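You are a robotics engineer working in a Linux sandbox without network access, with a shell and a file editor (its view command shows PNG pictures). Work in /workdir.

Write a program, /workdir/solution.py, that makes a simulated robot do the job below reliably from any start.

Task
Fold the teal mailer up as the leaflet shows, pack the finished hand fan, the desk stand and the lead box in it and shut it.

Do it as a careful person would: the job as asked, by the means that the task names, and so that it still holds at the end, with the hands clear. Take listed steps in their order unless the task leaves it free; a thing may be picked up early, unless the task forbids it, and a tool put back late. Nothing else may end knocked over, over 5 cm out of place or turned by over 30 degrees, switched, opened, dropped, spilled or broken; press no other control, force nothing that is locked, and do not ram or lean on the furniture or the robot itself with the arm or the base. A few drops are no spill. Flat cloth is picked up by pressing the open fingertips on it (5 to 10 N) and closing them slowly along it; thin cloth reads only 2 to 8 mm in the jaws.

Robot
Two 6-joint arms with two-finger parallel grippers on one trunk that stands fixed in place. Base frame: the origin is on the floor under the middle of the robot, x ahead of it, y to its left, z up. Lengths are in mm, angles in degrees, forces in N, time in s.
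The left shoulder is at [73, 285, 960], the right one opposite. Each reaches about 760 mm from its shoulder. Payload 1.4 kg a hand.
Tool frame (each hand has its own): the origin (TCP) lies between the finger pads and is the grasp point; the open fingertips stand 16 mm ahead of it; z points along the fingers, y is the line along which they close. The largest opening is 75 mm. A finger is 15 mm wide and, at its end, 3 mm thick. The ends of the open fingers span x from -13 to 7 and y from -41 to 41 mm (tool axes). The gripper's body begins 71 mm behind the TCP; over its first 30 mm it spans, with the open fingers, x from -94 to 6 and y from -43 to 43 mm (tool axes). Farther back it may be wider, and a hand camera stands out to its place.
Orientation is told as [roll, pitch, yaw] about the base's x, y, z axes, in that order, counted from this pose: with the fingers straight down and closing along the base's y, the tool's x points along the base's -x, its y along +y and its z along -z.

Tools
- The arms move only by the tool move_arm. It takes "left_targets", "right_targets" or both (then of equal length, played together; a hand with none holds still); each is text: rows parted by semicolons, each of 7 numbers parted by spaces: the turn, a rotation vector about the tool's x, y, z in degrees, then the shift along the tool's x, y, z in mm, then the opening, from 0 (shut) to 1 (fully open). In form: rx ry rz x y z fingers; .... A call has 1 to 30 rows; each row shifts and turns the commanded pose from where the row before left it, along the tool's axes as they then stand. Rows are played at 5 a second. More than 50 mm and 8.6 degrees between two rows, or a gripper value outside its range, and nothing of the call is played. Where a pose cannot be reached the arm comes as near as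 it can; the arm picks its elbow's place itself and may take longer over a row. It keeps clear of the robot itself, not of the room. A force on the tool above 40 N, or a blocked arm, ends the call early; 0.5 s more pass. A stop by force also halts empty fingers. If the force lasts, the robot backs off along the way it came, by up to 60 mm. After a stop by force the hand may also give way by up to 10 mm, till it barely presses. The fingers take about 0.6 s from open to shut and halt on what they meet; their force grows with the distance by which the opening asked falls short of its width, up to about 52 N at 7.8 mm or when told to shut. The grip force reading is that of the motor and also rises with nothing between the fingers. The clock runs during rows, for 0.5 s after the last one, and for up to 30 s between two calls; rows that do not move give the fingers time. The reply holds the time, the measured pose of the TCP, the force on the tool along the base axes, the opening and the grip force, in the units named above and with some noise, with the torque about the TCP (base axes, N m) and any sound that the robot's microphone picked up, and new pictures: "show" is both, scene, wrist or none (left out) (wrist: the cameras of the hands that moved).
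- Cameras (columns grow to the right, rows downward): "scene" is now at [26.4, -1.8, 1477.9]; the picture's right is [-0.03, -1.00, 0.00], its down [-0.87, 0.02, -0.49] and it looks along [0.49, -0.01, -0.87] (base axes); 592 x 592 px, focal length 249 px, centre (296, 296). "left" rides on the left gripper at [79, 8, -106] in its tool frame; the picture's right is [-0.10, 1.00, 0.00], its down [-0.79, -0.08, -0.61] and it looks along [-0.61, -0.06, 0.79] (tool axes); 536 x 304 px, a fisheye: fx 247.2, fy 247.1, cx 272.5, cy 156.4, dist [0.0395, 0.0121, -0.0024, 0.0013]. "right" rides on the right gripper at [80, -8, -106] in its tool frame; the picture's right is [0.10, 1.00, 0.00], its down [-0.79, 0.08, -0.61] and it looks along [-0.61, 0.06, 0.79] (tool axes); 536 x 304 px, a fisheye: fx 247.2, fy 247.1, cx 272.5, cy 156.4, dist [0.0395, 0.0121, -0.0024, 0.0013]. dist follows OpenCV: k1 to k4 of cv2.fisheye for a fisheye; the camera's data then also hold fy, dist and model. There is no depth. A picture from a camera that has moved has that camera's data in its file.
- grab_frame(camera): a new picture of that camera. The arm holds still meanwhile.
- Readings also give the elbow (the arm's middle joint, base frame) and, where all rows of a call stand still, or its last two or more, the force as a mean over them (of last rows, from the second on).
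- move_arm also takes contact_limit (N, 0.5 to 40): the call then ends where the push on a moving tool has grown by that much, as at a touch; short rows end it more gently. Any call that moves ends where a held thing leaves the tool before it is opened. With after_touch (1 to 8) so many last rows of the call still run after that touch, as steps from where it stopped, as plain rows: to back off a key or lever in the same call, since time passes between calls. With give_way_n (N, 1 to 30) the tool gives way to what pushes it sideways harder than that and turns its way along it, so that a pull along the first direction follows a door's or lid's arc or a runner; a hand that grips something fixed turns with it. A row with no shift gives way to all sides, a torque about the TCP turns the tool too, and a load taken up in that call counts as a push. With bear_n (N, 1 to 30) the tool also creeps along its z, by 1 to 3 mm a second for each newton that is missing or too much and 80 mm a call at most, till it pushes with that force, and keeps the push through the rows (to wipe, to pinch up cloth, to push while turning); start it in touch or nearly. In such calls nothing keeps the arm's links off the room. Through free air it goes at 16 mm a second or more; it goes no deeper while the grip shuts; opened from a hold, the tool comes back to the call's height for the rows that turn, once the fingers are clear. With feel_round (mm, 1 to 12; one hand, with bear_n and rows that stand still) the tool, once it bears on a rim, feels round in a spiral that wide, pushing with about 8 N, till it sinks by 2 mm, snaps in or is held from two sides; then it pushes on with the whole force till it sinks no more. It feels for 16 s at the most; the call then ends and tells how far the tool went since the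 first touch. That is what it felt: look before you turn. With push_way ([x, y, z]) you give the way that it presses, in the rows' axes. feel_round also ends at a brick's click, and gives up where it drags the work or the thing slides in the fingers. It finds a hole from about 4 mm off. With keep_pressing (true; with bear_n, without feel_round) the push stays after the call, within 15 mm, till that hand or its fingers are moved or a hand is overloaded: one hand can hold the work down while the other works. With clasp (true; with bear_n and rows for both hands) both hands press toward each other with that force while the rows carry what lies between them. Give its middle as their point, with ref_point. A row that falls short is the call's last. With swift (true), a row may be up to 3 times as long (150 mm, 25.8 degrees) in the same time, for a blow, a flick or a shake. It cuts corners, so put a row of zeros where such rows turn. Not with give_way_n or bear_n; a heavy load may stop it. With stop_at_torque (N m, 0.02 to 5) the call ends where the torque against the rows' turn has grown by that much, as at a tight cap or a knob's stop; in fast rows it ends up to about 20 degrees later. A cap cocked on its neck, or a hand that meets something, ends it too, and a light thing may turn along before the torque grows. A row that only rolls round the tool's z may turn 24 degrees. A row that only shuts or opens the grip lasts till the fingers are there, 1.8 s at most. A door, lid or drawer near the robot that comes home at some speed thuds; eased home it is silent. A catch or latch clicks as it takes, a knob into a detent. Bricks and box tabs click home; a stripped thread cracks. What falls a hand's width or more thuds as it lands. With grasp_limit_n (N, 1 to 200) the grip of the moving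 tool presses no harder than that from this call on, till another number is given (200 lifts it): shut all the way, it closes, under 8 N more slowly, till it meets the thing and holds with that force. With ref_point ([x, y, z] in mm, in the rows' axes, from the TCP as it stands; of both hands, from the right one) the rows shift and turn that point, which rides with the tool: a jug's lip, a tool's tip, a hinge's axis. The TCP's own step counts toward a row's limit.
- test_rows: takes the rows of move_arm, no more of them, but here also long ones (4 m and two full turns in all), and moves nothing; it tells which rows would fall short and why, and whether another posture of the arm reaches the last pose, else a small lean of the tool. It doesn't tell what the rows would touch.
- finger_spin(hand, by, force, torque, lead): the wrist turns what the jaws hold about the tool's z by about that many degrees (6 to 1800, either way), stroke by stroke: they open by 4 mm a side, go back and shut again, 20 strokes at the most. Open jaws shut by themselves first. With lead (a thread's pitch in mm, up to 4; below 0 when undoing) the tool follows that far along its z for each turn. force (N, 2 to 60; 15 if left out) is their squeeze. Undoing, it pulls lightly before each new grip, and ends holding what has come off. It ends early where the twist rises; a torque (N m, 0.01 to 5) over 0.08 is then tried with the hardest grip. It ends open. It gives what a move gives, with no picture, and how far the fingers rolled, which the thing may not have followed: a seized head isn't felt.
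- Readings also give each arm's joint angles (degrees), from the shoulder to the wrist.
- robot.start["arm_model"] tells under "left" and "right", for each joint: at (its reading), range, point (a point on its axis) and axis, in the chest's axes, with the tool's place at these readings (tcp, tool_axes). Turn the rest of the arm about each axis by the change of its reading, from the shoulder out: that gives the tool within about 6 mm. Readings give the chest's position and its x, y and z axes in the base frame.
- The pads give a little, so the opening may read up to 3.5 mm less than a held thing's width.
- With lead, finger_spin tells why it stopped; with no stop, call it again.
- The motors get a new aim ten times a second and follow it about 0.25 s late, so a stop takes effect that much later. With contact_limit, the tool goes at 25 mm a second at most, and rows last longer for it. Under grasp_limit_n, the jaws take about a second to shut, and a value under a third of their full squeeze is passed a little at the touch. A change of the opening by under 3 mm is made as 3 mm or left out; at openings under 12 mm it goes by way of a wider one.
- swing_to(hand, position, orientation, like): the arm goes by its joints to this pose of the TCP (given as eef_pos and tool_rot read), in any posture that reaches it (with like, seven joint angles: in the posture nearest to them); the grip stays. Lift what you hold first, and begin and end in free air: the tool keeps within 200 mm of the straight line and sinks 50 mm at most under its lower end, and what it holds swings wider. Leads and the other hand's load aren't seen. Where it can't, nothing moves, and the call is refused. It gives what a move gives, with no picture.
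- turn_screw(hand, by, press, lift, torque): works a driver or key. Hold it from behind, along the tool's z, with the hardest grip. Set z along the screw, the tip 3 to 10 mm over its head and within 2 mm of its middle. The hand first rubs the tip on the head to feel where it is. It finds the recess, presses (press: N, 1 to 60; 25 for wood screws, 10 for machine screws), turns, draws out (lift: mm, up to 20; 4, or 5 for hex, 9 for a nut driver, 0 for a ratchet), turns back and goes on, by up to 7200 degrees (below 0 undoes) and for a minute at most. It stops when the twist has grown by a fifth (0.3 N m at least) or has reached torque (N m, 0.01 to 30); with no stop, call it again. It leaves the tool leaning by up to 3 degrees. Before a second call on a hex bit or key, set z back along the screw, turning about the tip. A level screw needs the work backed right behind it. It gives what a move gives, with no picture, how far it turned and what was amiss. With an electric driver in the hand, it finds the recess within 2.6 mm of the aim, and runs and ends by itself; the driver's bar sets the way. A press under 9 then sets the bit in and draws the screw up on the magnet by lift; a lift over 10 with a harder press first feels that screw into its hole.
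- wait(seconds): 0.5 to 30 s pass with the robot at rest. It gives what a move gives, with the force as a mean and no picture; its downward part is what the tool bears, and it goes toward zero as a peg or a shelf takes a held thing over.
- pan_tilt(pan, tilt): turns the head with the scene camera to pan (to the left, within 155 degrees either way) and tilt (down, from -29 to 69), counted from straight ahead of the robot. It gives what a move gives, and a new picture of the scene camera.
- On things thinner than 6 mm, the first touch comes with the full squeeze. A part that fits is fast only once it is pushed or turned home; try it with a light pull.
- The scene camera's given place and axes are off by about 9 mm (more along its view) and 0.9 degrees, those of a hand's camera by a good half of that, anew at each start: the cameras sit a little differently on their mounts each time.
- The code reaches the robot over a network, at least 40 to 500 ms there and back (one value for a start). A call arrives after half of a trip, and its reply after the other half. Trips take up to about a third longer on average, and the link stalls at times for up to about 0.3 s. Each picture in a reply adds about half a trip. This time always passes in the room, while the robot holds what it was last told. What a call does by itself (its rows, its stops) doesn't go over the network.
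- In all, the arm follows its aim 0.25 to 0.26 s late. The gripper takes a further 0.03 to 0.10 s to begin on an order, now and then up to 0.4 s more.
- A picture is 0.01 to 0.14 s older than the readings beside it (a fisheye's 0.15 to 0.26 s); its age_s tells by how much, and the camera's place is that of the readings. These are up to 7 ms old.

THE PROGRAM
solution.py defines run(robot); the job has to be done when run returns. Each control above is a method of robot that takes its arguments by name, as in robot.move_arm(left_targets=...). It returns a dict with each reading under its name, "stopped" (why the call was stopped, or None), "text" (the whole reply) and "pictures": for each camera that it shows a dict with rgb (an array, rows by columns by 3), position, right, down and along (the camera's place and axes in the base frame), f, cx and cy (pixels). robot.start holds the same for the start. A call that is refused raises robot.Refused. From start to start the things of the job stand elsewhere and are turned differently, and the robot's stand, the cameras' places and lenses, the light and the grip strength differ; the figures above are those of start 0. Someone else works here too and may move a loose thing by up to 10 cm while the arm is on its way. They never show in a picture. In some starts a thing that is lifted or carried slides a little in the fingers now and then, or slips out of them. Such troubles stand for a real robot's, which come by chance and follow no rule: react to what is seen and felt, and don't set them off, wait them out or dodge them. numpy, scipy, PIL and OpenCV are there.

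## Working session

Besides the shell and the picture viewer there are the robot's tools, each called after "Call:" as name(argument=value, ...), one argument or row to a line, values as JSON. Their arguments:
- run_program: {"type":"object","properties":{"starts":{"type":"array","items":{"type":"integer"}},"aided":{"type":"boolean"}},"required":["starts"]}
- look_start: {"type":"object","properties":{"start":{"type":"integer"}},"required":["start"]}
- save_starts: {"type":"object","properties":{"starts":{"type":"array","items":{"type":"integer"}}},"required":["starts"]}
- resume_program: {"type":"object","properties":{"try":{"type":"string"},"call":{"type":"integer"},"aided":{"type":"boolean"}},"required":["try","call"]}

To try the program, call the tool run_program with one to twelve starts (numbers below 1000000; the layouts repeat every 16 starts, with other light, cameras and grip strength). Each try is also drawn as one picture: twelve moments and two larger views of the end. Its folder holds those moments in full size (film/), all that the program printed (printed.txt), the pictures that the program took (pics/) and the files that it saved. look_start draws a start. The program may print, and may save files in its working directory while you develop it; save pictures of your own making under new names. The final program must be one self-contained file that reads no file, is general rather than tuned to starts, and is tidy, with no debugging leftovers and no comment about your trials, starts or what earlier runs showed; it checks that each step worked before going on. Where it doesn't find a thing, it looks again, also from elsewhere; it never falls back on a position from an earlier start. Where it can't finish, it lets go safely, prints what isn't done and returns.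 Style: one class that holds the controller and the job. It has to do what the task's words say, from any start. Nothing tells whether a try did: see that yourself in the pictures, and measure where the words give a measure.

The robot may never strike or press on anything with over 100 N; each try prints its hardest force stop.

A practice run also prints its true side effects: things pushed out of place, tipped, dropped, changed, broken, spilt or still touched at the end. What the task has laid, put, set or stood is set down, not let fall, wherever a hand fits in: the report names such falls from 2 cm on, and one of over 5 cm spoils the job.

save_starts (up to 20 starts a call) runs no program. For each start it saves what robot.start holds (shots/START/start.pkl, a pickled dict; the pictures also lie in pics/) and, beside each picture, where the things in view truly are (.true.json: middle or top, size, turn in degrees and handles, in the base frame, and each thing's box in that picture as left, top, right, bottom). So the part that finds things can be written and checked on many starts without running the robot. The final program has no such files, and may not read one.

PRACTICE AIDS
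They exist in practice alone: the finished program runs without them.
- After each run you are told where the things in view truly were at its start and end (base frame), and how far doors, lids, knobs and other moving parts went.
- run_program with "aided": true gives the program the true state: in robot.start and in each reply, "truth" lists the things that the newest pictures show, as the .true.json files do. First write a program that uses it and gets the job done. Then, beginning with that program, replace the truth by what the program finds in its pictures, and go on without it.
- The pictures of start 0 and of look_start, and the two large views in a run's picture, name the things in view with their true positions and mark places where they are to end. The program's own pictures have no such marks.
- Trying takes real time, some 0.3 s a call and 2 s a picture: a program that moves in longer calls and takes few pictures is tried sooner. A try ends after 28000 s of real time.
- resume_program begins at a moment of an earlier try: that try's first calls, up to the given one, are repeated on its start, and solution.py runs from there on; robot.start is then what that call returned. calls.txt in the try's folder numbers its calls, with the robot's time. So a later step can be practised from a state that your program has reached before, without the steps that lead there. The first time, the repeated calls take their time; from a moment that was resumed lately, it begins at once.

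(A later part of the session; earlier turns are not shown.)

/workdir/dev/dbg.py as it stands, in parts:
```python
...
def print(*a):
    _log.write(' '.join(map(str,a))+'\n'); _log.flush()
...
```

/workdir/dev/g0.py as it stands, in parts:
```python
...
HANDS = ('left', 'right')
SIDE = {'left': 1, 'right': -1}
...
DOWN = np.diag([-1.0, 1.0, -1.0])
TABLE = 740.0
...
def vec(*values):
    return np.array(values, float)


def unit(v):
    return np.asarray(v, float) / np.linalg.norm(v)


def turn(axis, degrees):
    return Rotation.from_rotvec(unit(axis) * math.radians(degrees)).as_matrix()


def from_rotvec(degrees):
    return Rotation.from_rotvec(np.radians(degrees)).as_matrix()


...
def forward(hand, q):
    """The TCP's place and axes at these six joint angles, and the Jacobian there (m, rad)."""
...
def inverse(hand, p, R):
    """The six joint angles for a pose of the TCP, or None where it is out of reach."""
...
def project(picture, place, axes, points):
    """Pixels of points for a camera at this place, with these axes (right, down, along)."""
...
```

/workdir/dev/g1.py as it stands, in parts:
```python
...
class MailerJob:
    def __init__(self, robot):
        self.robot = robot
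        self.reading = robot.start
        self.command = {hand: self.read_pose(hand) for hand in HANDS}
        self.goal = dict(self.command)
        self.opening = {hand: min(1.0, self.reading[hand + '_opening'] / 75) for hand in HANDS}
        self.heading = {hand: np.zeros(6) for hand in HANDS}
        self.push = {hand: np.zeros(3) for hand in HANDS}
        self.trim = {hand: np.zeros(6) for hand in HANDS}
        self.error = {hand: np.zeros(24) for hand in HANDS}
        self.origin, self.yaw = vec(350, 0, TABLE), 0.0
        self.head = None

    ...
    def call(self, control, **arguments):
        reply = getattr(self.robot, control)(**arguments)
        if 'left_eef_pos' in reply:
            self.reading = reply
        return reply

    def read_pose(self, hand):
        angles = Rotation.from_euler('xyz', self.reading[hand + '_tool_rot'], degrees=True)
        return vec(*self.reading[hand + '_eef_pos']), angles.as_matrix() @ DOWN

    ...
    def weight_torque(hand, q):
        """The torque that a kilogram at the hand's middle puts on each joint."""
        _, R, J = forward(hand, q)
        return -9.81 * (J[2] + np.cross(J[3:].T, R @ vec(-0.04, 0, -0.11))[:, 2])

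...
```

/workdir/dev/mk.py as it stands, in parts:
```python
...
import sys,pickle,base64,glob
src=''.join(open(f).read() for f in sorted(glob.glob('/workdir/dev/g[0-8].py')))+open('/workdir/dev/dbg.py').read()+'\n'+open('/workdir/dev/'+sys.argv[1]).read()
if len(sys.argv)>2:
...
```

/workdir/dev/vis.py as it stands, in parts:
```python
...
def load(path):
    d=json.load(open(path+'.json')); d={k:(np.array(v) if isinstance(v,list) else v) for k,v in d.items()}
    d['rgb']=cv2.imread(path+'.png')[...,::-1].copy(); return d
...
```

```bash
cd /workdir
cat > dev/sim.py <<'E'
import sys,glob,json,pickle
exec(''.join(open(f).read() for f in sorted(glob.glob('/workdir/dev/g[0-8].py'))))
from scipy.spatial import ConvexHull,cKDTree
np.set_printoptions(precision=1,suppress=True,linewidth=200)
def boxv(x,y,z): return np.array([[a,b,c] for a in x for b in y for c in z],float)
def cyl(a,b,r,n=12):
    a=vec(*a);b=vec(*b);d=unit(b-a);u=unit(np.cross(d,[.3,.5,.8]));v=np.cross(d,u)
    return np.array([e+r*(u*np.cos(t)+v*np.sin(t)) for e in(a,b) for t in np.arange(n)*2*np.pi/n])
def frames(hand,q):
    s=SIDE[hand]
    pts=np.array([[60,0,960],[80,0,960],[80,0,1224],[325,0,1284],[399,0,1284],[399,0,1284]],float)+300*s*Y
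    axes=np.array([-s*Z,Y,Y,Y,s*Z,-s*X]);T=from_rotvec(axes*(q-vec(0,0,90,0,90,0))[:,None]);R=np.eye(3);p=np.zeros(3);out=[]
    for i in range(6):
        p,R=R@(pts[i]-T[i]@pts[i])+p,R@T[i]; out.append((p+R@(300*s*Y),R))
    return out
def handparts(hand,g):
    o=37.5*g; P={}
    for sg,n in ((1,'f+'),(-1,'f-')):
        a=np.array([[7,0,16],[-7,0,16],[7,3,16],[-7,3,16],[8,0,-18],[8,12,-18],[-35,0,-22],[-35,11,-22],[10,0,-52],[10,24,-52],[-50,0,-52],[-50,24,-52]],float)
        b=np.array([[-35,0,-22],[-35,11,-22],[-58,0,-38],[-58,22,-38],[-95,0,-50],[-95,34,-50],[-95,0,-66],[-95,34,-66],[10,0,-52],[10,24,-52],[10,0,-62],[10,24,-62]],float)
        for v,m in ((a,n),(b,n+'root')): P[m]=(v+[0,o,0])*[1,sg,1]
    P['plate']=boxv((-94,6),(-43,43),(-85,-62)); P['block']=boxv((-94,-70),(-15,15),(-106,-85))
    P['motor']=cyl((-44,0,-85),(-44,0,-195),29)
    y=8*SIDE[hand]; P['rod']=boxv((-20,85),(y-5,y+5),(-125,-115))
    P['cam']=(boxv((-14,14),(-14,14),(-22,2))@turn(Y,-37.5).T)+[79,y,-106]
    return P
def parts(hand,p,R,g):
    P={k:v@R.T+p for k,v in handparts(hand,g).items()}
    q=inverse(hand,p,R)
    if q is None: return P
    F=frames(hand,q); tr=lambda v,i:v@F[i][1].T+F[i][0]
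    P['m5']=tr(cyl((399,0,1284+33),(399,0,1284+88),30),3)
    P['l4']=tr(np.vstack([cyl((325,-33,1284),(325,33,1284),32),boxv((360,375),(-25,25),(1284,1284+70))]),3)
    P['fore']=tr(np.vstack([boxv((130,),(-33,33),(1248,1320)),boxv((300,),(-27,27),(1258,1312))]),2)
    P['elbow']=tr(np.vstack([cyl((80,-45,1224),(80,45,1224),42),boxv((100,140),(-40,40),(1250,1325))]),2)
    P['upper']=tr(boxv((50,110),(-33,33),(990,1200)),1)
    return P
def surface(v,d=5):
    H=ConvexHull(v);out=[]
    for t in v[H.simplices]:
        n=int(max(np.linalg.norm(t-np.roll(t,1,0),axis=1))/d)+1
        i,j=np.meshgrid(np.arange(n+1),np.arange(n+1));m=i+j<=n
        out.append(t[0]+np.outer(i[m]/n,t[1]-t[0])+np.outer(j[m]/n,t[2]-t[0]))
    P=np.vstack(out); return P[np.unique(np.round(P/(d*.7)).astype(int),axis=0,return_index=True)[1]]
def gjk(A,B):
    "distance between convex vertex sets (0 when they overlap)"
    from scipy.optimize import nnls
    D=(A[:,None]-B[None]).reshape(-1,3); w,_=nnls(np.vstack([D.T,np.full(len(D),1e4)]),np.r_[0,0,0,1e4]); return np.linalg.norm(w@D)
def gap(P,Q,skip=()):
    best=(1e9,'','')
    c=[(np.linalg.norm(a.mean(0)-b.mean(0))-np.linalg.norm(a-a.mean(0),axis=1).max()-np.linalg.norm(b-b.mean(0),axis=1).max(),k,l) for k,a in P.items() for l,b in Q.items() if k not in skip and l not in skip and (k,l) not in skip]
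    for lb,k,l in sorted(c):
        if lb>best[0]: break
        best=min(best,(round(float(gjk(P[k],Q[l])),1),k,l))
    return best
WING=[(133,101.7),(137.5,116),(147,131),(165,147.5),(185,158),(228,158),(249,101.7)]
def panels(a):
    "a: dict of hinge angles (fw bw lid tf, l/r + fe be ow wt iw lw) -> convex slabs in the box frame"
    out={}
    def hinge(T,pt,ax,name):
        R=turn(ax,a.get(name,0)); pt=vec(*pt,1.5); return (T[0]+T[1]@(pt-R@pt),T[1]@R)
    def put(n,T,poly): out[n]=np.array([[x,y,z] for z in(0,3) for x,y in poly],float)@T[1].T+T[0]
    I=(np.zeros(3),np.eye(3)); rc=lambda x0,x1,w:[(x0,-w),(x1,-w),(x1,w),(x0,w)]
    put('base',I,rc(-64,64,113.3)); fw=hinge(I,(-64,0),Y,'fw');put('fw',fw,rc(-128.3,-64,109.8))
    bw=hinge(I,(64,0),-Y,'bw');put('bw',bw,rc(64,129,109.8)); lid=hinge(bw,(129,0),-Y,'lid');put('lid',lid,rc(129,253.7,101.7))
    put('tf',hinge(lid,(253.7,0),-Y,'tf'),[(253.7,-98),(297,-98),(308,-93),(312,-83),(312,83),(308,93),(297,98),(253.7,98)])
    for s,n in((1,'l'),(-1,'r')):
        m=lambda P,sx=1:[(x*sx,y*s) for x,y in P]; ear=[(67,109.8),(125.8,109.8),(125.8,144),(112,170),(70,170),(67,167)]
        put(n+'fe',hinge(fw,(0,s*109.8),s*X,n+'fe'),m(ear,-1)); put(n+'be',hinge(bw,(0,s*109.8),s*X,n+'be'),m(ear))
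        ow=hinge(I,(0,s*113.3),s*X,n+'ow');put(n+'ow',ow,m([(-65.5,113.3),(65.5,113.3),(65.5,178.3),(-65.5,178.3)]))
        wt=hinge(ow,(0,s*178.3),s*X,n+'wt');put(n+'wt',wt,m([(-61.5,178.3),(61.5,178.3),(61.5,185),(-61.5,185)]))
        put(n+'iw',hinge(wt,(0,s*185),s*X,n+'iw'),m([(-61.5,185),(61.5,185),(59,249),(-59,249)]))
        put(n+'lw',hinge(lid,(0,s*101.7),s*X,n+'lw'),m(WING))
    return out
def draw(groups,eye,target,size=440,scale=0.9):
    d=unit(vec(*target)-vec(*eye)); r=unit(np.cross(d,Z if abs(d[2])<.99 else X)); dn=np.cross(d,r); A=np.column_stack([r,dn,d])
    im=np.full((size,size,3),235,np.uint8); zb=np.full((size,size),1e9); yy,xx=np.mgrid[:size,:size]
    for P,col in groups:
        for k,v in P.items():
            c=(v-vec(*target))@A*scale+[size/2,size/2,0]; H=ConvexHull(c); m=np.zeros((size,size),np.uint8)
            o=ConvexHull(c[:,:2]).vertices; cv2.fillPoly(m,[np.round(c[o,:2]).astype(np.int32)],1); idx=np.nonzero(m)
            E=H.equations[H.equations[:,2]<-1e-3]
            if not len(idx[0]) or not len(E): continue
            zz=-(E[:,0,None]*idx[1]+E[:,1,None]*idx[0]+E[:,3,None])/E[:,2,None]; f=zz.argmax(0); z=np.minimum(zz.max(0),c[:,2].max()); ok=z<zb[idx]
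            sh=0.6+0.4*(E[:,:3]@unit([-.4,-.7,-.6])); zb[idx[0][ok],idx[1][ok]]=z[ok]; im[idx[0][ok],idx[1][ok]]=np.clip(sh[f[ok],None]*np.array(col),0,255)
    return im
O=vec(360,0,TABLE)
def tp(pt,R,g,spot=(0,0,16)): return (O+vec(*pt)-R@vec(*spot),R,g)
def scene(a,L=None,Rr=None):
    g=[({k:v+O for k,v in panels(a).items()},(170,180,60))]
    if L: g.append((parts('left',*L),(90,90,200)))
    if Rr: g.append((parts('right',*Rr),(200,120,90)))
    return g
def sheet(scenes,views=((-1,-.35,.6),),fn='a',size=340,scale=0.7,tgt=(20,0,70)):
    ims=[]
    for g in scenes:
        for v in views: ims.append(draw(g,O+vec(*tgt)+vec(*v)*1000,O+vec(*tgt),size,scale))
    n=min(len(ims),1380//size)
    while len(ims)%n: ims.append(ims[0]*0)
    cv2.imwrite(f'/workdir/view/{fn}.png',np.vstack([np.hstack(ims[i:i+n]) for i in range(0,len(ims),n)]))
def loadpic(path):
    d=json.load(open(path+'.json')); d={k:(np.array(v) if isinstance(v,list) else v) for k,v in d.items()}
    d['rgb']=cv2.imread(path+'.png')[...,::-1].copy(); return d
def rpose(r,h): return vec(*r[h+'_eef_pos']),Rotation.from_euler('xyz',r[h+'_tool_rot'],degrees=True).as_matrix()@DOWN,r[h+'_opening']/75
E
cat > dev/t.py <<'E'
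exec(open('/workdir/dev/sim.py').read())
for run in sorted(glob.glob('runs/009*')):
    for x in pickle.load(open(run+'/rec.pkl','rb'))['rec']:
        if 'other arm' in x['r']['text']: print(run[-7:],x['n'],gap(parts('left',*rpose(x['r'],'left')),parts('right',*rpose(x['r'],'right'))))
run='runs/009_start0'; D=pickle.load(open(run+'/rec.pkl','rb')); st=pickle.loads(D['snaps'][35]); ims=[]
for n in (34,47):
    x=D['rec'][n-1]; f=[f for f in glob.glob(run+'/pics/*scene.json')]; f=sorted(f)[{34:-2,47:-1}[n]]
    c=loadpic(f[:-5]); im=cv2.resize(c['rgb'],None,fx=3,fy=3,interpolation=cv2.INTER_CUBIC)[...,::-1].copy()
    for h in HANDS:
        q=inverse(h,*rpose(x['r'],h)[:2]); e=st['error'][h]; p,R,_=forward(h,q+e[:6]+e[6:12]*MailerJob.weight_torque(h,q))
        for k,v in parts(h,p,R,x['r'][h+'_opening']/75).items():
            uv=project(c,*st['head'],v)*3; cv2.polylines(im,[uv[ConvexHull(uv).vertices].astype(np.int32)],True,(0,255,255))
    ims.append(im[550:1150,400:1500])
cv2.imwrite('view/a.png',np.vstack(ims))
E
python3 dev/t.py
```

```text
_start0 46 (0.0, 'plate', 'f-root')
_start0 47 (0.0, 'plate', 'f-root')
_start0 48 (17.4, 'l4', 'm5')
start10 46 (4.2, 'plate', 'f-root')
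start10 47 (2.0, 'plate', 'f-root')
start10 48 (2.3, 'plate', 'f-root')
start15 43 (15.6, 'plate', 'f-root')
start15 44 (15.3, 'plate', 'f-root')
start15 45 (15.5, 'plate', 'f-root')
start15 46 (15.5, 'plate', 'f-root')
start15 47 (15.3, 'plate', 'f-root')
start15 48 (15.3, 'plate', 'f-root')
_start5 44 (0.0, 'plate', 'f-root')
_start5 45 (0.0, 'plate', 'f-root')
_start5 46 (0.0, 'plate', 'f-root')
```

View /workdir/view/a.png

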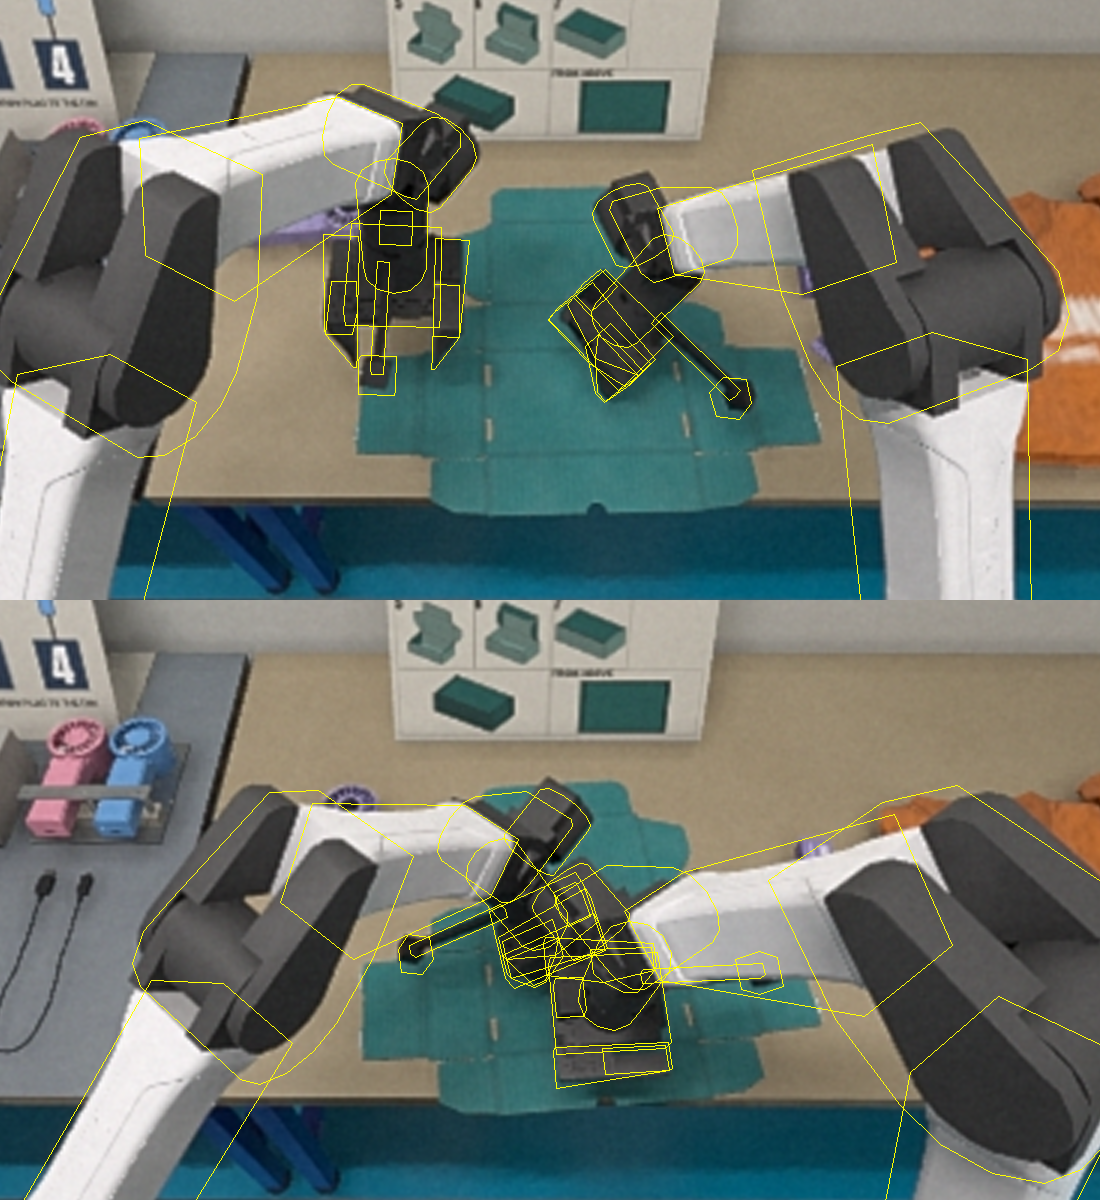

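```bash
cd /workdir && ls && cat dev/g0.py
```

```text
dev
pics
runs
shots
solution.py
start0
view
"""Fold the teal mailer, pack the fan, the desk stand and the lead box in it, and shut it.

Lengths are in mm and angles in degrees.  The box frame has its origin on the table under the
middle of the mailer's floor, x toward the lid, y to the left and z up.
"""
import math

import cv2
import numpy as np
from scipy.ndimage import map_coordinates
from scipy.spatial.transform import Rotation

HANDS = ('left', 'right')
SIDE = {'left': 1, 'right': -1}
X, Y, Z = np.eye(3)
DOWN = np.diag([-1.0, 1.0, -1.0])
TABLE = 740.0
CARD = 3.0

JOINT_RANGE = np.array([[-148, 173], [-88, 118], [2, 175], [-88, 88], [2, 178], [-118, 118]], float)
STIFFNESS = np.radians([75, 75, 75, 14, 12, 10])            # N m per degree
FRICTION = np.array([0.25, 1.05, 0.8, 1.3, 0.6, 0.55])      # degrees that a moving joint trails

# One half of the flat blank's outline, from the thumb notch round to the middle of the tuck flap.
OUTLINE = [(-128.3, 10), (-128.3, 109.8), (-125.8, 109.8), (-125.8, 144), (-112, 170), (-70, 170),
           (-65.5, 170), (-65.5, 179.5), (-61.5, 179.5), (-59, 249), (59, 249), (61.5, 179.5),
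           (65.5, 179.5), (65.5, 170), (70, 170), (112, 170), (125.8, 144), (125.8, 109.8),
           (129, 109.8), (129, 101.7), (133, 101.7), (137.5, 116), (147, 131), (165, 147.5),
           (185, 158), (228, 158), (249, 101.7), (253.7, 101.7), (253.7, 98), (297, 98), (308, 93),
           (312, 83), (312, 0)]
BLANK = np.array(OUTLINE + [(x, -y) for x, y in OUTLINE[-2::-1]], float)


def vec(*values):
    return np.array(values, float)


def unit(v):
    return np.asarray(v, float) / np.linalg.norm(v)


def turn(axis, degrees):
    return Rotation.from_rotvec(unit(axis) * math.radians(degrees)).as_matrix()


def from_rotvec(degrees):
    return Rotation.from_rotvec(np.radians(degrees)).as_matrix()


def to_rotvec(matrix):
    return np.degrees(Rotation.from_matrix(matrix).as_rotvec())


def sind(degrees):
    return math.sin(math.radians(degrees))


def cosd(degrees):
    return math.cos(math.radians(degrees))


def forward(hand, q):
    """The TCP's place and axes at these six joint angles, and the Jacobian there (m, rad)."""
    s = SIDE[hand]
    points = np.array([[60, 0, 960], [80, 0, 960], [80, 0, 1224], [325, 0, 1284], [399, 0, 1284],
                       [399, 0, 1284]], float) + 300 * s * Y
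    axes = np.array([-s * Z, Y, Y, Y, s * Z, -s * X])
    turns = from_rotvec(axes * (q - vec(0, 0, 90, 0, 90, 0))[:, None])
    R, p = np.eye(3), np.zeros(3)
    for i in range(6):
        shift = points[i] - turns[i] @ points[i]
        points[i], axes[i] = R @ points[i] + p, R @ axes[i]
        p, R = R @ shift + p, R @ turns[i]
    p = R @ vec(565.3, 300 * s, 1240) + p
    return p, R @ np.column_stack([-Z, Y, X]), np.vstack([np.cross(axes, p - points).T / 1000, axes.T])


def inverse(hand, p, R):
    """The six joint angles for a pose of the TCP, or None where it is out of reach."""
    s = SIDE[hand]
    wrist = p - 166.3 * R[:, 2] - 44 * R[:, 0] - vec(60, 300 * s, 960)
    yaw = math.atan2(wrist[1], wrist[0])
    ahead, across = vec(math.cos(yaw), math.sin(yaw), 0), vec(-math.sin(yaw), math.cos(yaw), 0)
    pitch = math.atan2(-R[2, 2], R[:, 2] @ ahead)
    link = ahead * math.cos(pitch) - Z * math.sin(pitch)
    reach, height = (wrist - 74 * link) @ ahead - 20, (wrist - 74 * link)[2]
    upper, fore, span = 264.0, math.hypot(245, 60), math.hypot(reach, height)
    if not upper - fore < span < upper + fore:
        return None
    lift = math.atan2(height, reach) + math.acos((upper ** 2 + span ** 2 - fore ** 2) / (2 * upper * span))
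    slope = math.atan2(height - upper * math.sin(lift), reach - upper * math.cos(lift)) - math.atan2(60, 245)
    level = np.cross(across, link)
    roll = math.atan2(R[:, 0] @ np.cross(R[:, 2], level), R[:, 0] @ level)
    swing = math.asin(np.clip(R[:, 2] @ across, -1, 1))
    bend = (pitch + slope + math.pi) % (2 * math.pi) - math.pi
    return np.degrees([-s * yaw, math.pi / 2 - lift, lift - slope, bend, math.pi / 2 + s * swing, -s * roll])


def slack(hand, p, R):
    """How many degrees the nearest joint is from the end of its range at a pose."""
    q = inverse(hand, p, R)
    if q is None:
        return -99.0
    return float(min((q - JOINT_RANGE[:, 0]).min(), (JOINT_RANGE[:, 1] - q).min(), q[2] - 22))


def project(picture, place, axes, points):
    """Pixels of points for a camera at this place, with these axes (right, down, along)."""
    d = (points - place) @ axes
    if 'dist' not in picture:
        return d[..., :2] / np.maximum(d[..., 2:], 1.0) * picture['f'] + vec(picture['cx'], picture['cy'])
    r = np.hypot(d[..., 0], d[..., 1]) + 1e-9
    t = np.arctan2(r, d[..., 2])
    bent = t * np.polyval([*picture['dist'][::-1], 1], np.minimum(t, 1.5) ** 2)
    return d[..., :2] * (bent / r)[..., None] * vec(picture['f'], picture['fy']) + vec(picture['cx'], picture['cy'])


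def sample(image, pixels):
    return map_coordinates(image, [pixels[..., 1] - 0.5, pixels[..., 0] - 0.5], order=1, cval=np.nan)


def colours(picture):
    """How teal, how bright and how blue each pixel is."""
    r, g, b = np.moveaxis(cv2.GaussianBlur(picture['rgb'].astype(np.float32), (0, 0), 0.7), -1, 0)
    return (g - r) / (g + r + 20), (r + g + b) / 3, (b - g) / (b + g + 20)


def camera_axes(picture):
    u, _, v = np.linalg.svd(np.column_stack([picture['right'], picture['down'], picture['along']]))
    return u @ v


def along_polygon(corners, spacing):
    """Points along a polygon's longer sides, and the sides' directions there."""
    points, ways = [], []
    for a, b in zip(corners[:-1], corners[1:]):
        count = int(np.linalg.norm(b - a) / spacing - 0.4)
        points += [a + (b - a) * (i + 0.5) / count for i in range(count)]
        ways += [unit(b - a)] * max(count, 0)
    return np.array(points), np.array(ways)
```

```bash
cd /workdir && cat dev/g1.py
```

```text
class Failed(Exception):
    """A step of the job could not be done."""


class MailerJob:
    def __init__(self, robot):
        self.robot = robot
        self.reading = robot.start
        self.command = {hand: self.read_pose(hand) for hand in HANDS}
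        self.goal = dict(self.command)
        self.opening = {hand: min(1.0, self.reading[hand + '_opening'] / 75) for hand in HANDS}
        self.heading = {hand: np.zeros(6) for hand in HANDS}
        self.push = {hand: np.zeros(3) for hand in HANDS}
        self.trim = {hand: np.zeros(6) for hand in HANDS}
        self.error = {hand: np.zeros(24) for hand in HANDS}
        self.origin, self.yaw = vec(350, 0, TABLE), 0.0
        self.head = None

    # ------------------------------------------------------------------ the arms

    def call(self, control, **arguments):
        reply = getattr(self.robot, control)(**arguments)
        if 'left_eef_pos' in reply:
            self.reading = reply
        return reply

    def read_pose(self, hand):
        angles = Rotation.from_euler('xyz', self.reading[hand + '_tool_rot'], degrees=True)
        return vec(*self.reading[hand + '_eef_pos']), angles.as_matrix() @ DOWN

    def read_joints(self, hand):
        q = inverse(hand, *self.read_pose(hand))
        return np.delete(vec(*self.reading[hand + '_joint angles']), 2) if q is None else q

    @staticmethod
    def weight_torque(hand, q):
        """The torque that a kilogram at the hand's middle puts on each joint."""
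        _, R, J = forward(hand, q)
        return -9.81 * (J[2] + np.cross(J[3:].T, R @ vec(-0.04, 0, -0.11))[:, 2])

    def misreading(self, hand, q):
        """By how much the joints truly stand off their readings: an offset and a sag."""
        return self.error[hand][:6] + self.error[hand][6:12] * self.weight_torque(hand, q)

    def pose(self, hand):
        """Where the TCP truly is."""
        q = self.read_joints(hand)
        return forward(hand, q + self.misreading(hand, q))[:2]

    def joints_for(self, hand, p, R):
        """The readings at which the TCP truly has this pose."""
        q = inverse(hand, p, R)
        if q is None:
            raise Failed(f'the {hand} hand cannot reach {np.round(p)}')
        return q - self.misreading(hand, q - self.misreading(hand, q))

    def swing(self, hand, p, R):
        """Go to a pose through free air, which also makes the commanded pose known."""
        q = self.joints_for(hand, p, R)
        self.heading[hand] = np.sign(q - self.read_joints(hand))
        self.command[hand] = forward(hand, q + FRICTION * self.heading[hand])[:2]
        angles = Rotation.from_matrix(self.command[hand][1] @ DOWN).as_euler('xyz', degrees=True)
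        self.call('swing_to', hand=hand, position=self.command[hand][0].tolist(), orientation=angles.tolist(),
                  like=np.insert(q, 2, 0).tolist())
        self.goal[hand], self.push[hand], self.trim[hand] = (p, R), np.zeros(3), np.zeros(6)

    def move(self, left=None, right=None, step=25.0, show=None, **options):
        """Take one hand or both through waypoints (place, axes, opening, force on the work).

        What a waypoint leaves out stays as it is.  Each joint is led by what friction and the
        force will hold it back.
        """
        ways = {}
        for hand, way in (('left', left), ('right', right)):
            if way is not None:
                ways[hand] = [(*self.goal[hand], self.opening[hand], self.push[hand])]
                for point in way:
                    point = (*point, None, None, None, None)[:4]
                    ways[hand].append(tuple(old if new is None else new for old, new in zip(ways[hand][-1], point)))
        rows = {hand: [] for hand in ways}
        for i in range(1, max(map(len, ways.values()))):
            legs = {hand: (way[min(i, len(way)) - 1], way[min(i, len(way) - 1)]) for hand, way in ways.items()}
            count = max(max(np.linalg.norm(b[0] - a[0]) / step, np.linalg.norm(to_rotvec(a[1].T @ b[1])) / 6.5,
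                            np.linalg.norm(b[3] - a[3]) / 3, 1) for a, b in legs.values())
            for hand, (a, b) in legs.items():
                spin = to_rotvec(a[1].T @ b[1])
                rows[hand] += [(a[0] + t * (b[0] - a[0]), a[1] @ from_rotvec(t * spin), b[2], a[3] + t * (b[3] - a[3]))
                               for t in np.linspace(0, 1, math.ceil(count - 1e-6) + 1)[1:]]
        total = len(next(iter(rows.values())))
        for first in range(0, total, 24):
            aims = {hand: [self.aim(hand, *row) for row in rows[hand][first:first + 24]] for hand in ways}
            last = first + 24 >= total
            reply = self.play(aims, **options, **({'show': show} if show and last else {}))
            if reply['stopped']:
                break
        return reply

    def aim(self, hand, p, R, opening, push):
        """The pose to command so that the hand comes to (p, R) and pushes with this force."""
        q = self.joints_for(hand, p, R)
        change = q - self.joints_for(hand, *self.goal[hand])
        self.heading[hand] = np.clip(self.heading[hand] + change / 0.15, -1, 1)
        self.goal[hand], self.opening[hand], self.push[hand] = (p, R), opening, push
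        _, _, J = forward(hand, q)
        torque = J.T @ np.r_[push, np.cross(R[:, 2] * 0.016, push)]
        q = q + FRICTION * self.heading[hand] + torque / STIFFNESS + self.trim[hand]
        return (*forward(hand, np.clip(q, JOINT_RANGE[:, 0] + 1, JOINT_RANGE[:, 1] - 1))[:2], opening)

    def play(self, aims, **options):
        """Send commanded poses as rows, halving those that are too long for one row."""
        texts = {hand: [] for hand in aims}
        for i in range(len(next(iter(aims.values())))):
            parts = max(max(np.linalg.norm(aims[hand][i][0] - self.command[hand][0]) / 48,
                            np.linalg.norm(to_rotvec(self.command[hand][1].T @ aims[hand][i][1])) / 8.4, 1)
                        for hand in aims)
            parts = math.ceil(parts)
            for hand in aims:
                (p0, R0), (p1, R1, opening) = self.command[hand], aims[hand][i]
                spin = to_rotvec(R0.T @ R1) / parts
                for k in range(parts):
                    shift = (R0 @ from_rotvec(spin * k)).T @ (p1 - p0) / parts
                    texts[hand].append(' '.join(f'{v:.3f}' for v in (*spin, *shift, opening)))
                self.command[hand] = (p1, R1)
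        for first in range(0, len(texts[hand]), 30):
            reply = self.call('move_arm', **{h + '_targets': '; '.join(texts[h][first:first + 30]) for h in aims},
                              **options)
            if reply['stopped'] or 'short' in reply['text']:
                for h in aims:
                    self.command[h], self.goal[h] = self.read_pose(h), self.pose(h)
                    self.push[h], self.trim[h], self.heading[h] = np.zeros(3), np.zeros(6), np.zeros(6)
                return dict(reply, stopped=reply['stopped'] or 'fell short')
        return reply

    def settle(self, *hands, within=1.5, tries=3):
        """Take out what is left of the joints' lag while the hands are in free air."""
        for _ in range(tries):
            late = [h for h in hands if np.linalg.norm(self.pose(h)[0] - self.goal[h][0]) > within]
            if not late:
                return
            for hand in late:
                lag = self.joints_for(hand, *self.goal[hand]) - self.read_joints(hand)
                far = np.abs(lag) > vec(0.08, 0.08, 0.1, 0.2, 0.2, 0.4)
                onward = far & (lag * self.heading[hand] > 0.9 * np.abs(lag))
                self.trim[hand] = np.clip(self.trim[hand] + np.where(onward, lag, 0), -2, 2)
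                self.heading[hand] = np.where(far, np.sign(lag), self.heading[hand])
            self.move(**{hand: [()] for hand in late})

    # ------------------------------------------------------------------ frames

    def axes(self):
        return turn(Z, self.yaw)

    def to_base(self, point):
        return self.origin + np.asarray(point, float) @ self.axes().T

    def to_box(self, point):
        return (point - self.origin) @ self.axes()

    def at(self, point, R, opening=None, push=(0, 0, 0), spot=(0, 0, 16)):
        """The waypoint that puts a spot of the tool at a point of the box frame."""
        R = self.axes() @ R
        return self.to_base(point) - R @ vec(*spot), R, opening, self.axes() @ vec(*push)

    def where(self, hand, spot=(0, 0, 16)):
        p, R = self.pose(hand)
        return self.to_box(p + R @ vec(*spot))

    # ------------------------------------------------------------------ the cameras

    def shot(self, camera, reply=None):
        """A picture, with the camera's calibrated place and axes added to it."""
        reply = reply or self.call('grab_frame', camera=camera)
        picture = dict(reply['pictures'][camera], name=camera)
        picture['teal'], picture['bright'], picture['blue'] = colours(picture)
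        place, axes = vec(*picture['position']), camera_axes(picture)
        if camera == 'scene':
            picture['view'] = self.head or (place, axes)
        else:
            p, R = self.read_pose(camera)
            picture['joints'], picture['mount'] = self.read_joints(camera), (R.T @ (place - p), R.T @ axes)
            picture['view'] = self.hand_view(picture, self.error[camera])
        return picture

    def hand_view(self, picture, error):
        hand, q = picture['name'], picture['joints']
        p, R, _ = forward(hand, q + error[:6] + error[6:12] * self.weight_torque(hand, q))
        return p + R @ (picture['mount'][0] + error[12:15]), R @ from_rotvec(error[15:18]) @ picture['mount'][1]

    def find_blank(self, picture):
        """Place the flat blank by laying its shape over the teal on the table."""
        cell = 4.0
        xs, ys = np.arange(-60, 980, cell), np.arange(-640, 640, cell)
        ground = np.stack(np.broadcast_arrays(xs[:, None], ys[None], TABLE), -1)
        teal = ((picture['teal'] > 0.12) & (picture['blue'] < 0.09)).astype(np.float32)
        teal = np.nan_to_num(sample(teal, project(picture, *picture['view'], ground)))
        best = (0.0,)
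        for yaw in range(-70, 71, 2):
            shape = np.zeros((190, 190), np.float32)
            corners = (BLANK @ turn(Z, yaw)[:2, :2].T / cell + 95)[:, ::-1]
            cv2.fillPoly(shape, [np.round(corners * 16).astype(np.int32)], 1, shift=4)
            shape = (2 * shape - cv2.dilate(shape, np.ones((9, 9)))) / shape.sum()
            score = cv2.filter2D(teal, -1, shape, borderType=cv2.BORDER_CONSTANT)
            i, j = np.unravel_index(score.argmax(), score.shape)
            best = max(best, (score[i, j], xs[i], ys[j], yaw))
        if best[0] < 0.7:
            return False
        self.origin, self.yaw = vec(best[1], best[2], TABLE), float(best[3])
        return True

    def fit_blank(self, picture):
        """The camera's place and axes in the box frame, from the flat blank's outline.

        Also gives the weight matrix of that estimate; None where too little of the outline shows.
        """
        points, ways = along_polygon(np.c_[BLANK, np.full(len(BLANK), CARD)], 6)
        outward = np.cross(Z, ways)
        place, axes = self.to_box(picture['view'][0]), self.axes().T @ picture['view'][1]
        spread = vec(20, 20, 20, 5, 5, 5) if picture['name'] != 'scene' else vec(15, 15, 15, 2, 2, 2)

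        def pixels(x, p):
            return project(picture, place + x[:3], from_rotvec(x[3:]) @ axes, p)

        x = np.zeros(6)
        for reach in (30, 25, 20, 12, 8, 5, 4, 3) if picture['name'] != 'scene' else (8, 5, 3, 3):
            uv = pixels(x, points)
            normal = (pixels(x, points + ways) - uv)[:, ::-1] * vec(1, -1)
            normal /= np.linalg.norm(normal, axis=1)[:, None]
            normal *= np.sign(np.sum(normal * (pixels(x, points + outward) - uv), 1))[:, None]
            s = np.arange(-reach - 3, reach + 3.1, 0.5)
            line = uv[:, None] + s[None, :, None] * normal[:, None]
            teal, bright = sample(picture['teal'], line), sample(picture['bright'], line)
            border = (teal[:, :-12] > 0.13) & (teal[:, 12:] < 0.04) & (bright[:, 12:] > 0.9 * bright[:, :-12])
            drop = np.nan_to_num(np.where(border, teal[:, 4:-8] - teal[:, 8:-4], 0))
            drop *= np.exp(-0.5 * (s[6:-6] / reach) ** 2)
            good = drop.max(1) > 0.03
            if good.sum() < 40:
                return None
            first = drop.argmax(1)[good]
            across = np.take_along_axis(teal[good], first[:, None] + np.arange(13), 1)
            share = np.clip((across - across[:, -1:]) / (across[:, :1] - across[:, -1:]), 0, 1).sum(1)
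            found = uv[good] + (s[first] + 0.5 * share - 0.25)[:, None] * normal[good]
            prior = (reach / 3 / spread) ** 2
            for _ in range(4):
                miss = np.array([np.sum((pixels(x + 0.01 * d, points[good]) - found) * normal[good], 1)
                                 for d in np.vstack([np.zeros(6), np.eye(6)])])
                slope, weight = (miss[1:] - miss[0]) / 0.01, 1 / (1 + (4 * miss[0] / reach) ** 2)
                information = (slope * weight) @ slope.T + np.diag(prior)
                x = x - np.linalg.solve(information, slope @ (weight * miss[0]) + prior * x)
        if np.median(np.abs(miss[0])) > 0.8:
            return None
        return place + x[:3], from_rotvec(x[3:]) @ axes, information

    @staticmethod
    def find_fingertips(pictures):
        """The pixels of the two open fingertips: the ends of what is dark in all of the pictures."""
        green = np.percentile([p['rgb'][..., 1] for p in pictures], 70, axis=0).astype(np.float32)
        green = cv2.resize(cv2.GaussianBlur(green, (0, 0), 0.6), None, fx=4, fy=4, interpolation=cv2.INTER_CUBIC)
        tips = []
        for sign in (-1, 1):
            u, v = np.round(4 * project(pictures[0], *pictures[0]['mount'], vec(7, 39 * sign, 16))).astype(int)
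            window = green[v - 100:v + 200, u - 130:u + 130]
            dark = window < (np.percentile(window, 3) + np.percentile(window, 65)) / 2
            _, labels = cv2.connectedComponents(dark.astype(np.uint8))
            finger = np.bincount(labels[-1][labels[-1] > 0], minlength=1).argmax()
            rows, columns = np.nonzero((labels == finger) & dark)
            if not len(rows) or rows.min() == 0:
                return None
            tips.append(vec(columns[rows < rows.min() + 6].mean() + 0.5 + u - 130, rows.min() + v - 100) / 4)
        return np.array(tips)

    def solve_calibration(self, sights, tips):
        """Fit both arms' misreadings, their cameras' mounts and the blank's place to the sights."""
        spread = np.r_[1, 2.5, 2.5, 3, 1.5, 2, 0.01, 0.6, 0.5, 0.6, 0.6, 0.1, 4, 4, 5, 0.4, 0.4, 0.4]
        usual = np.r_[np.zeros(6), 0, 0.3, 0, 0.9, 0.6, 0, np.zeros(6)]
        loose = np.diag(vec(1.0, 1.0, 1.0, 0.2, 0.2, 0.2) ** 2)
        weights = [np.linalg.cholesky(np.linalg.inv(np.linalg.inv(fit[2]) + loose)).T for _, fit in sights]

        def misses(x):
            errors = {'left': x[:18], 'right': x[18:36]}
            origin, axes = vec(x[36], x[37], TABLE), turn(Z, x[38])
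            out = [(errors[hand] - usual) / spread for hand in HANDS]
            for (picture, fit), weight in zip(sights, weights):
                hand = picture['name']
                place, view = picture['view'] if hand == 'scene' else self.hand_view(picture, errors[hand])
                miss = np.r_[(place - origin) @ axes - fit[0], to_rotvec(axes.T @ view @ fit[1].T)]
                out.append(miss / vec(7, 7, 8, 0.7, 0.7, 0.7) if hand == 'scene' else weight @ miss)
            for hand in HANDS:
                picture = next(p for p, _ in sights if p['name'] == hand)
                place, view = picture['mount'][0] + errors[hand][12:15], from_rotvec(errors[hand][15:18])
                seen = project(picture, place, view @ picture['mount'][1], np.array([[7, -39, 16], [7, 39, 16]]))
                out.append((seen - tips[hand]).ravel() / 0.5)
            return np.concatenate(out)

        x = np.r_[self.error['left'][:18], self.error['right'][:18], self.origin[:2], self.yaw]
        for _ in range(3):
            miss = misses(x)
            slope = np.array([misses(x + 0.01 * d) - miss for d in np.eye(len(x))]) / 0.01
            x = x - np.linalg.solve(slope @ slope.T, slope @ miss)
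        self.error = {'left': x[:18], 'right': x[18:36]}
        self.origin, self.yaw = vec(x[36], x[37], TABLE), x[38]
        return misses(x)[36:]

    def park(self, *hands):
        self.move(**{hand: [(vec(240, 430 * SIDE[hand], 960), DOWN, 1.0, np.zeros(3))] for hand in hands}, step=45)

    def calibrate(self):
        """Find the blank and use it as the target that calibrates the arms and all three cameras."""
        for hand in HANDS:
            self.swing(hand, vec(240, 430 * SIDE[hand], 960), DOWN)
        scene = self.shot('scene', self.call('pan_tilt', pan=0, tilt=58))
        if not self.find_blank(scene):
            raise Failed('the mailer was not found')
        sights, tips = [(scene, self.fit_blank(scene))], {}
        views = [((-10, 150, 90), 10, 0, 0), ((20, 120, 60), 45, 30, 0), ((60, 130, 90), 85, 0, 25),
                 ((150, 60, 70), 30, 0, -25), ((40, 10, 100), 50, -20, 10), ((0, 190, 50), 0, 35, -10)]
        for hand in HANDS:
            s, pictures = SIDE[hand], []
            for (x, y, z), yaw, inward, ahead in views:
                R = turn(X, -s * inward) @ turn(Y, -ahead) @ turn(Z, -s * yaw) @ DOWN
                point = self.to_base((x, s * y, z)) - 16 * R[:, 2]
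                if slack(hand, point, R) > 8:
                    self.move(**{hand: [(point, R, 1.0), ()]}, step=45)
                    pictures.append(self.shot(hand))
            self.park(hand)
            tips[hand] = self.find_fingertips(pictures)
            sights += [(p, fit) for p in pictures for fit in [self.fit_blank(p)] if fit]
        miss = self.solve_calibration(sights, tips)
        self.head = self.to_base(sights[0][1][0]), self.axes() @ sights[0][1][1]
        self.goal = {hand: self.pose(hand) for hand in HANDS}
        print('calibrated', len(sights), np.round(np.std(miss), 2), np.round(np.abs(miss).max(), 2), self.origin, self.yaw, self.error)
```

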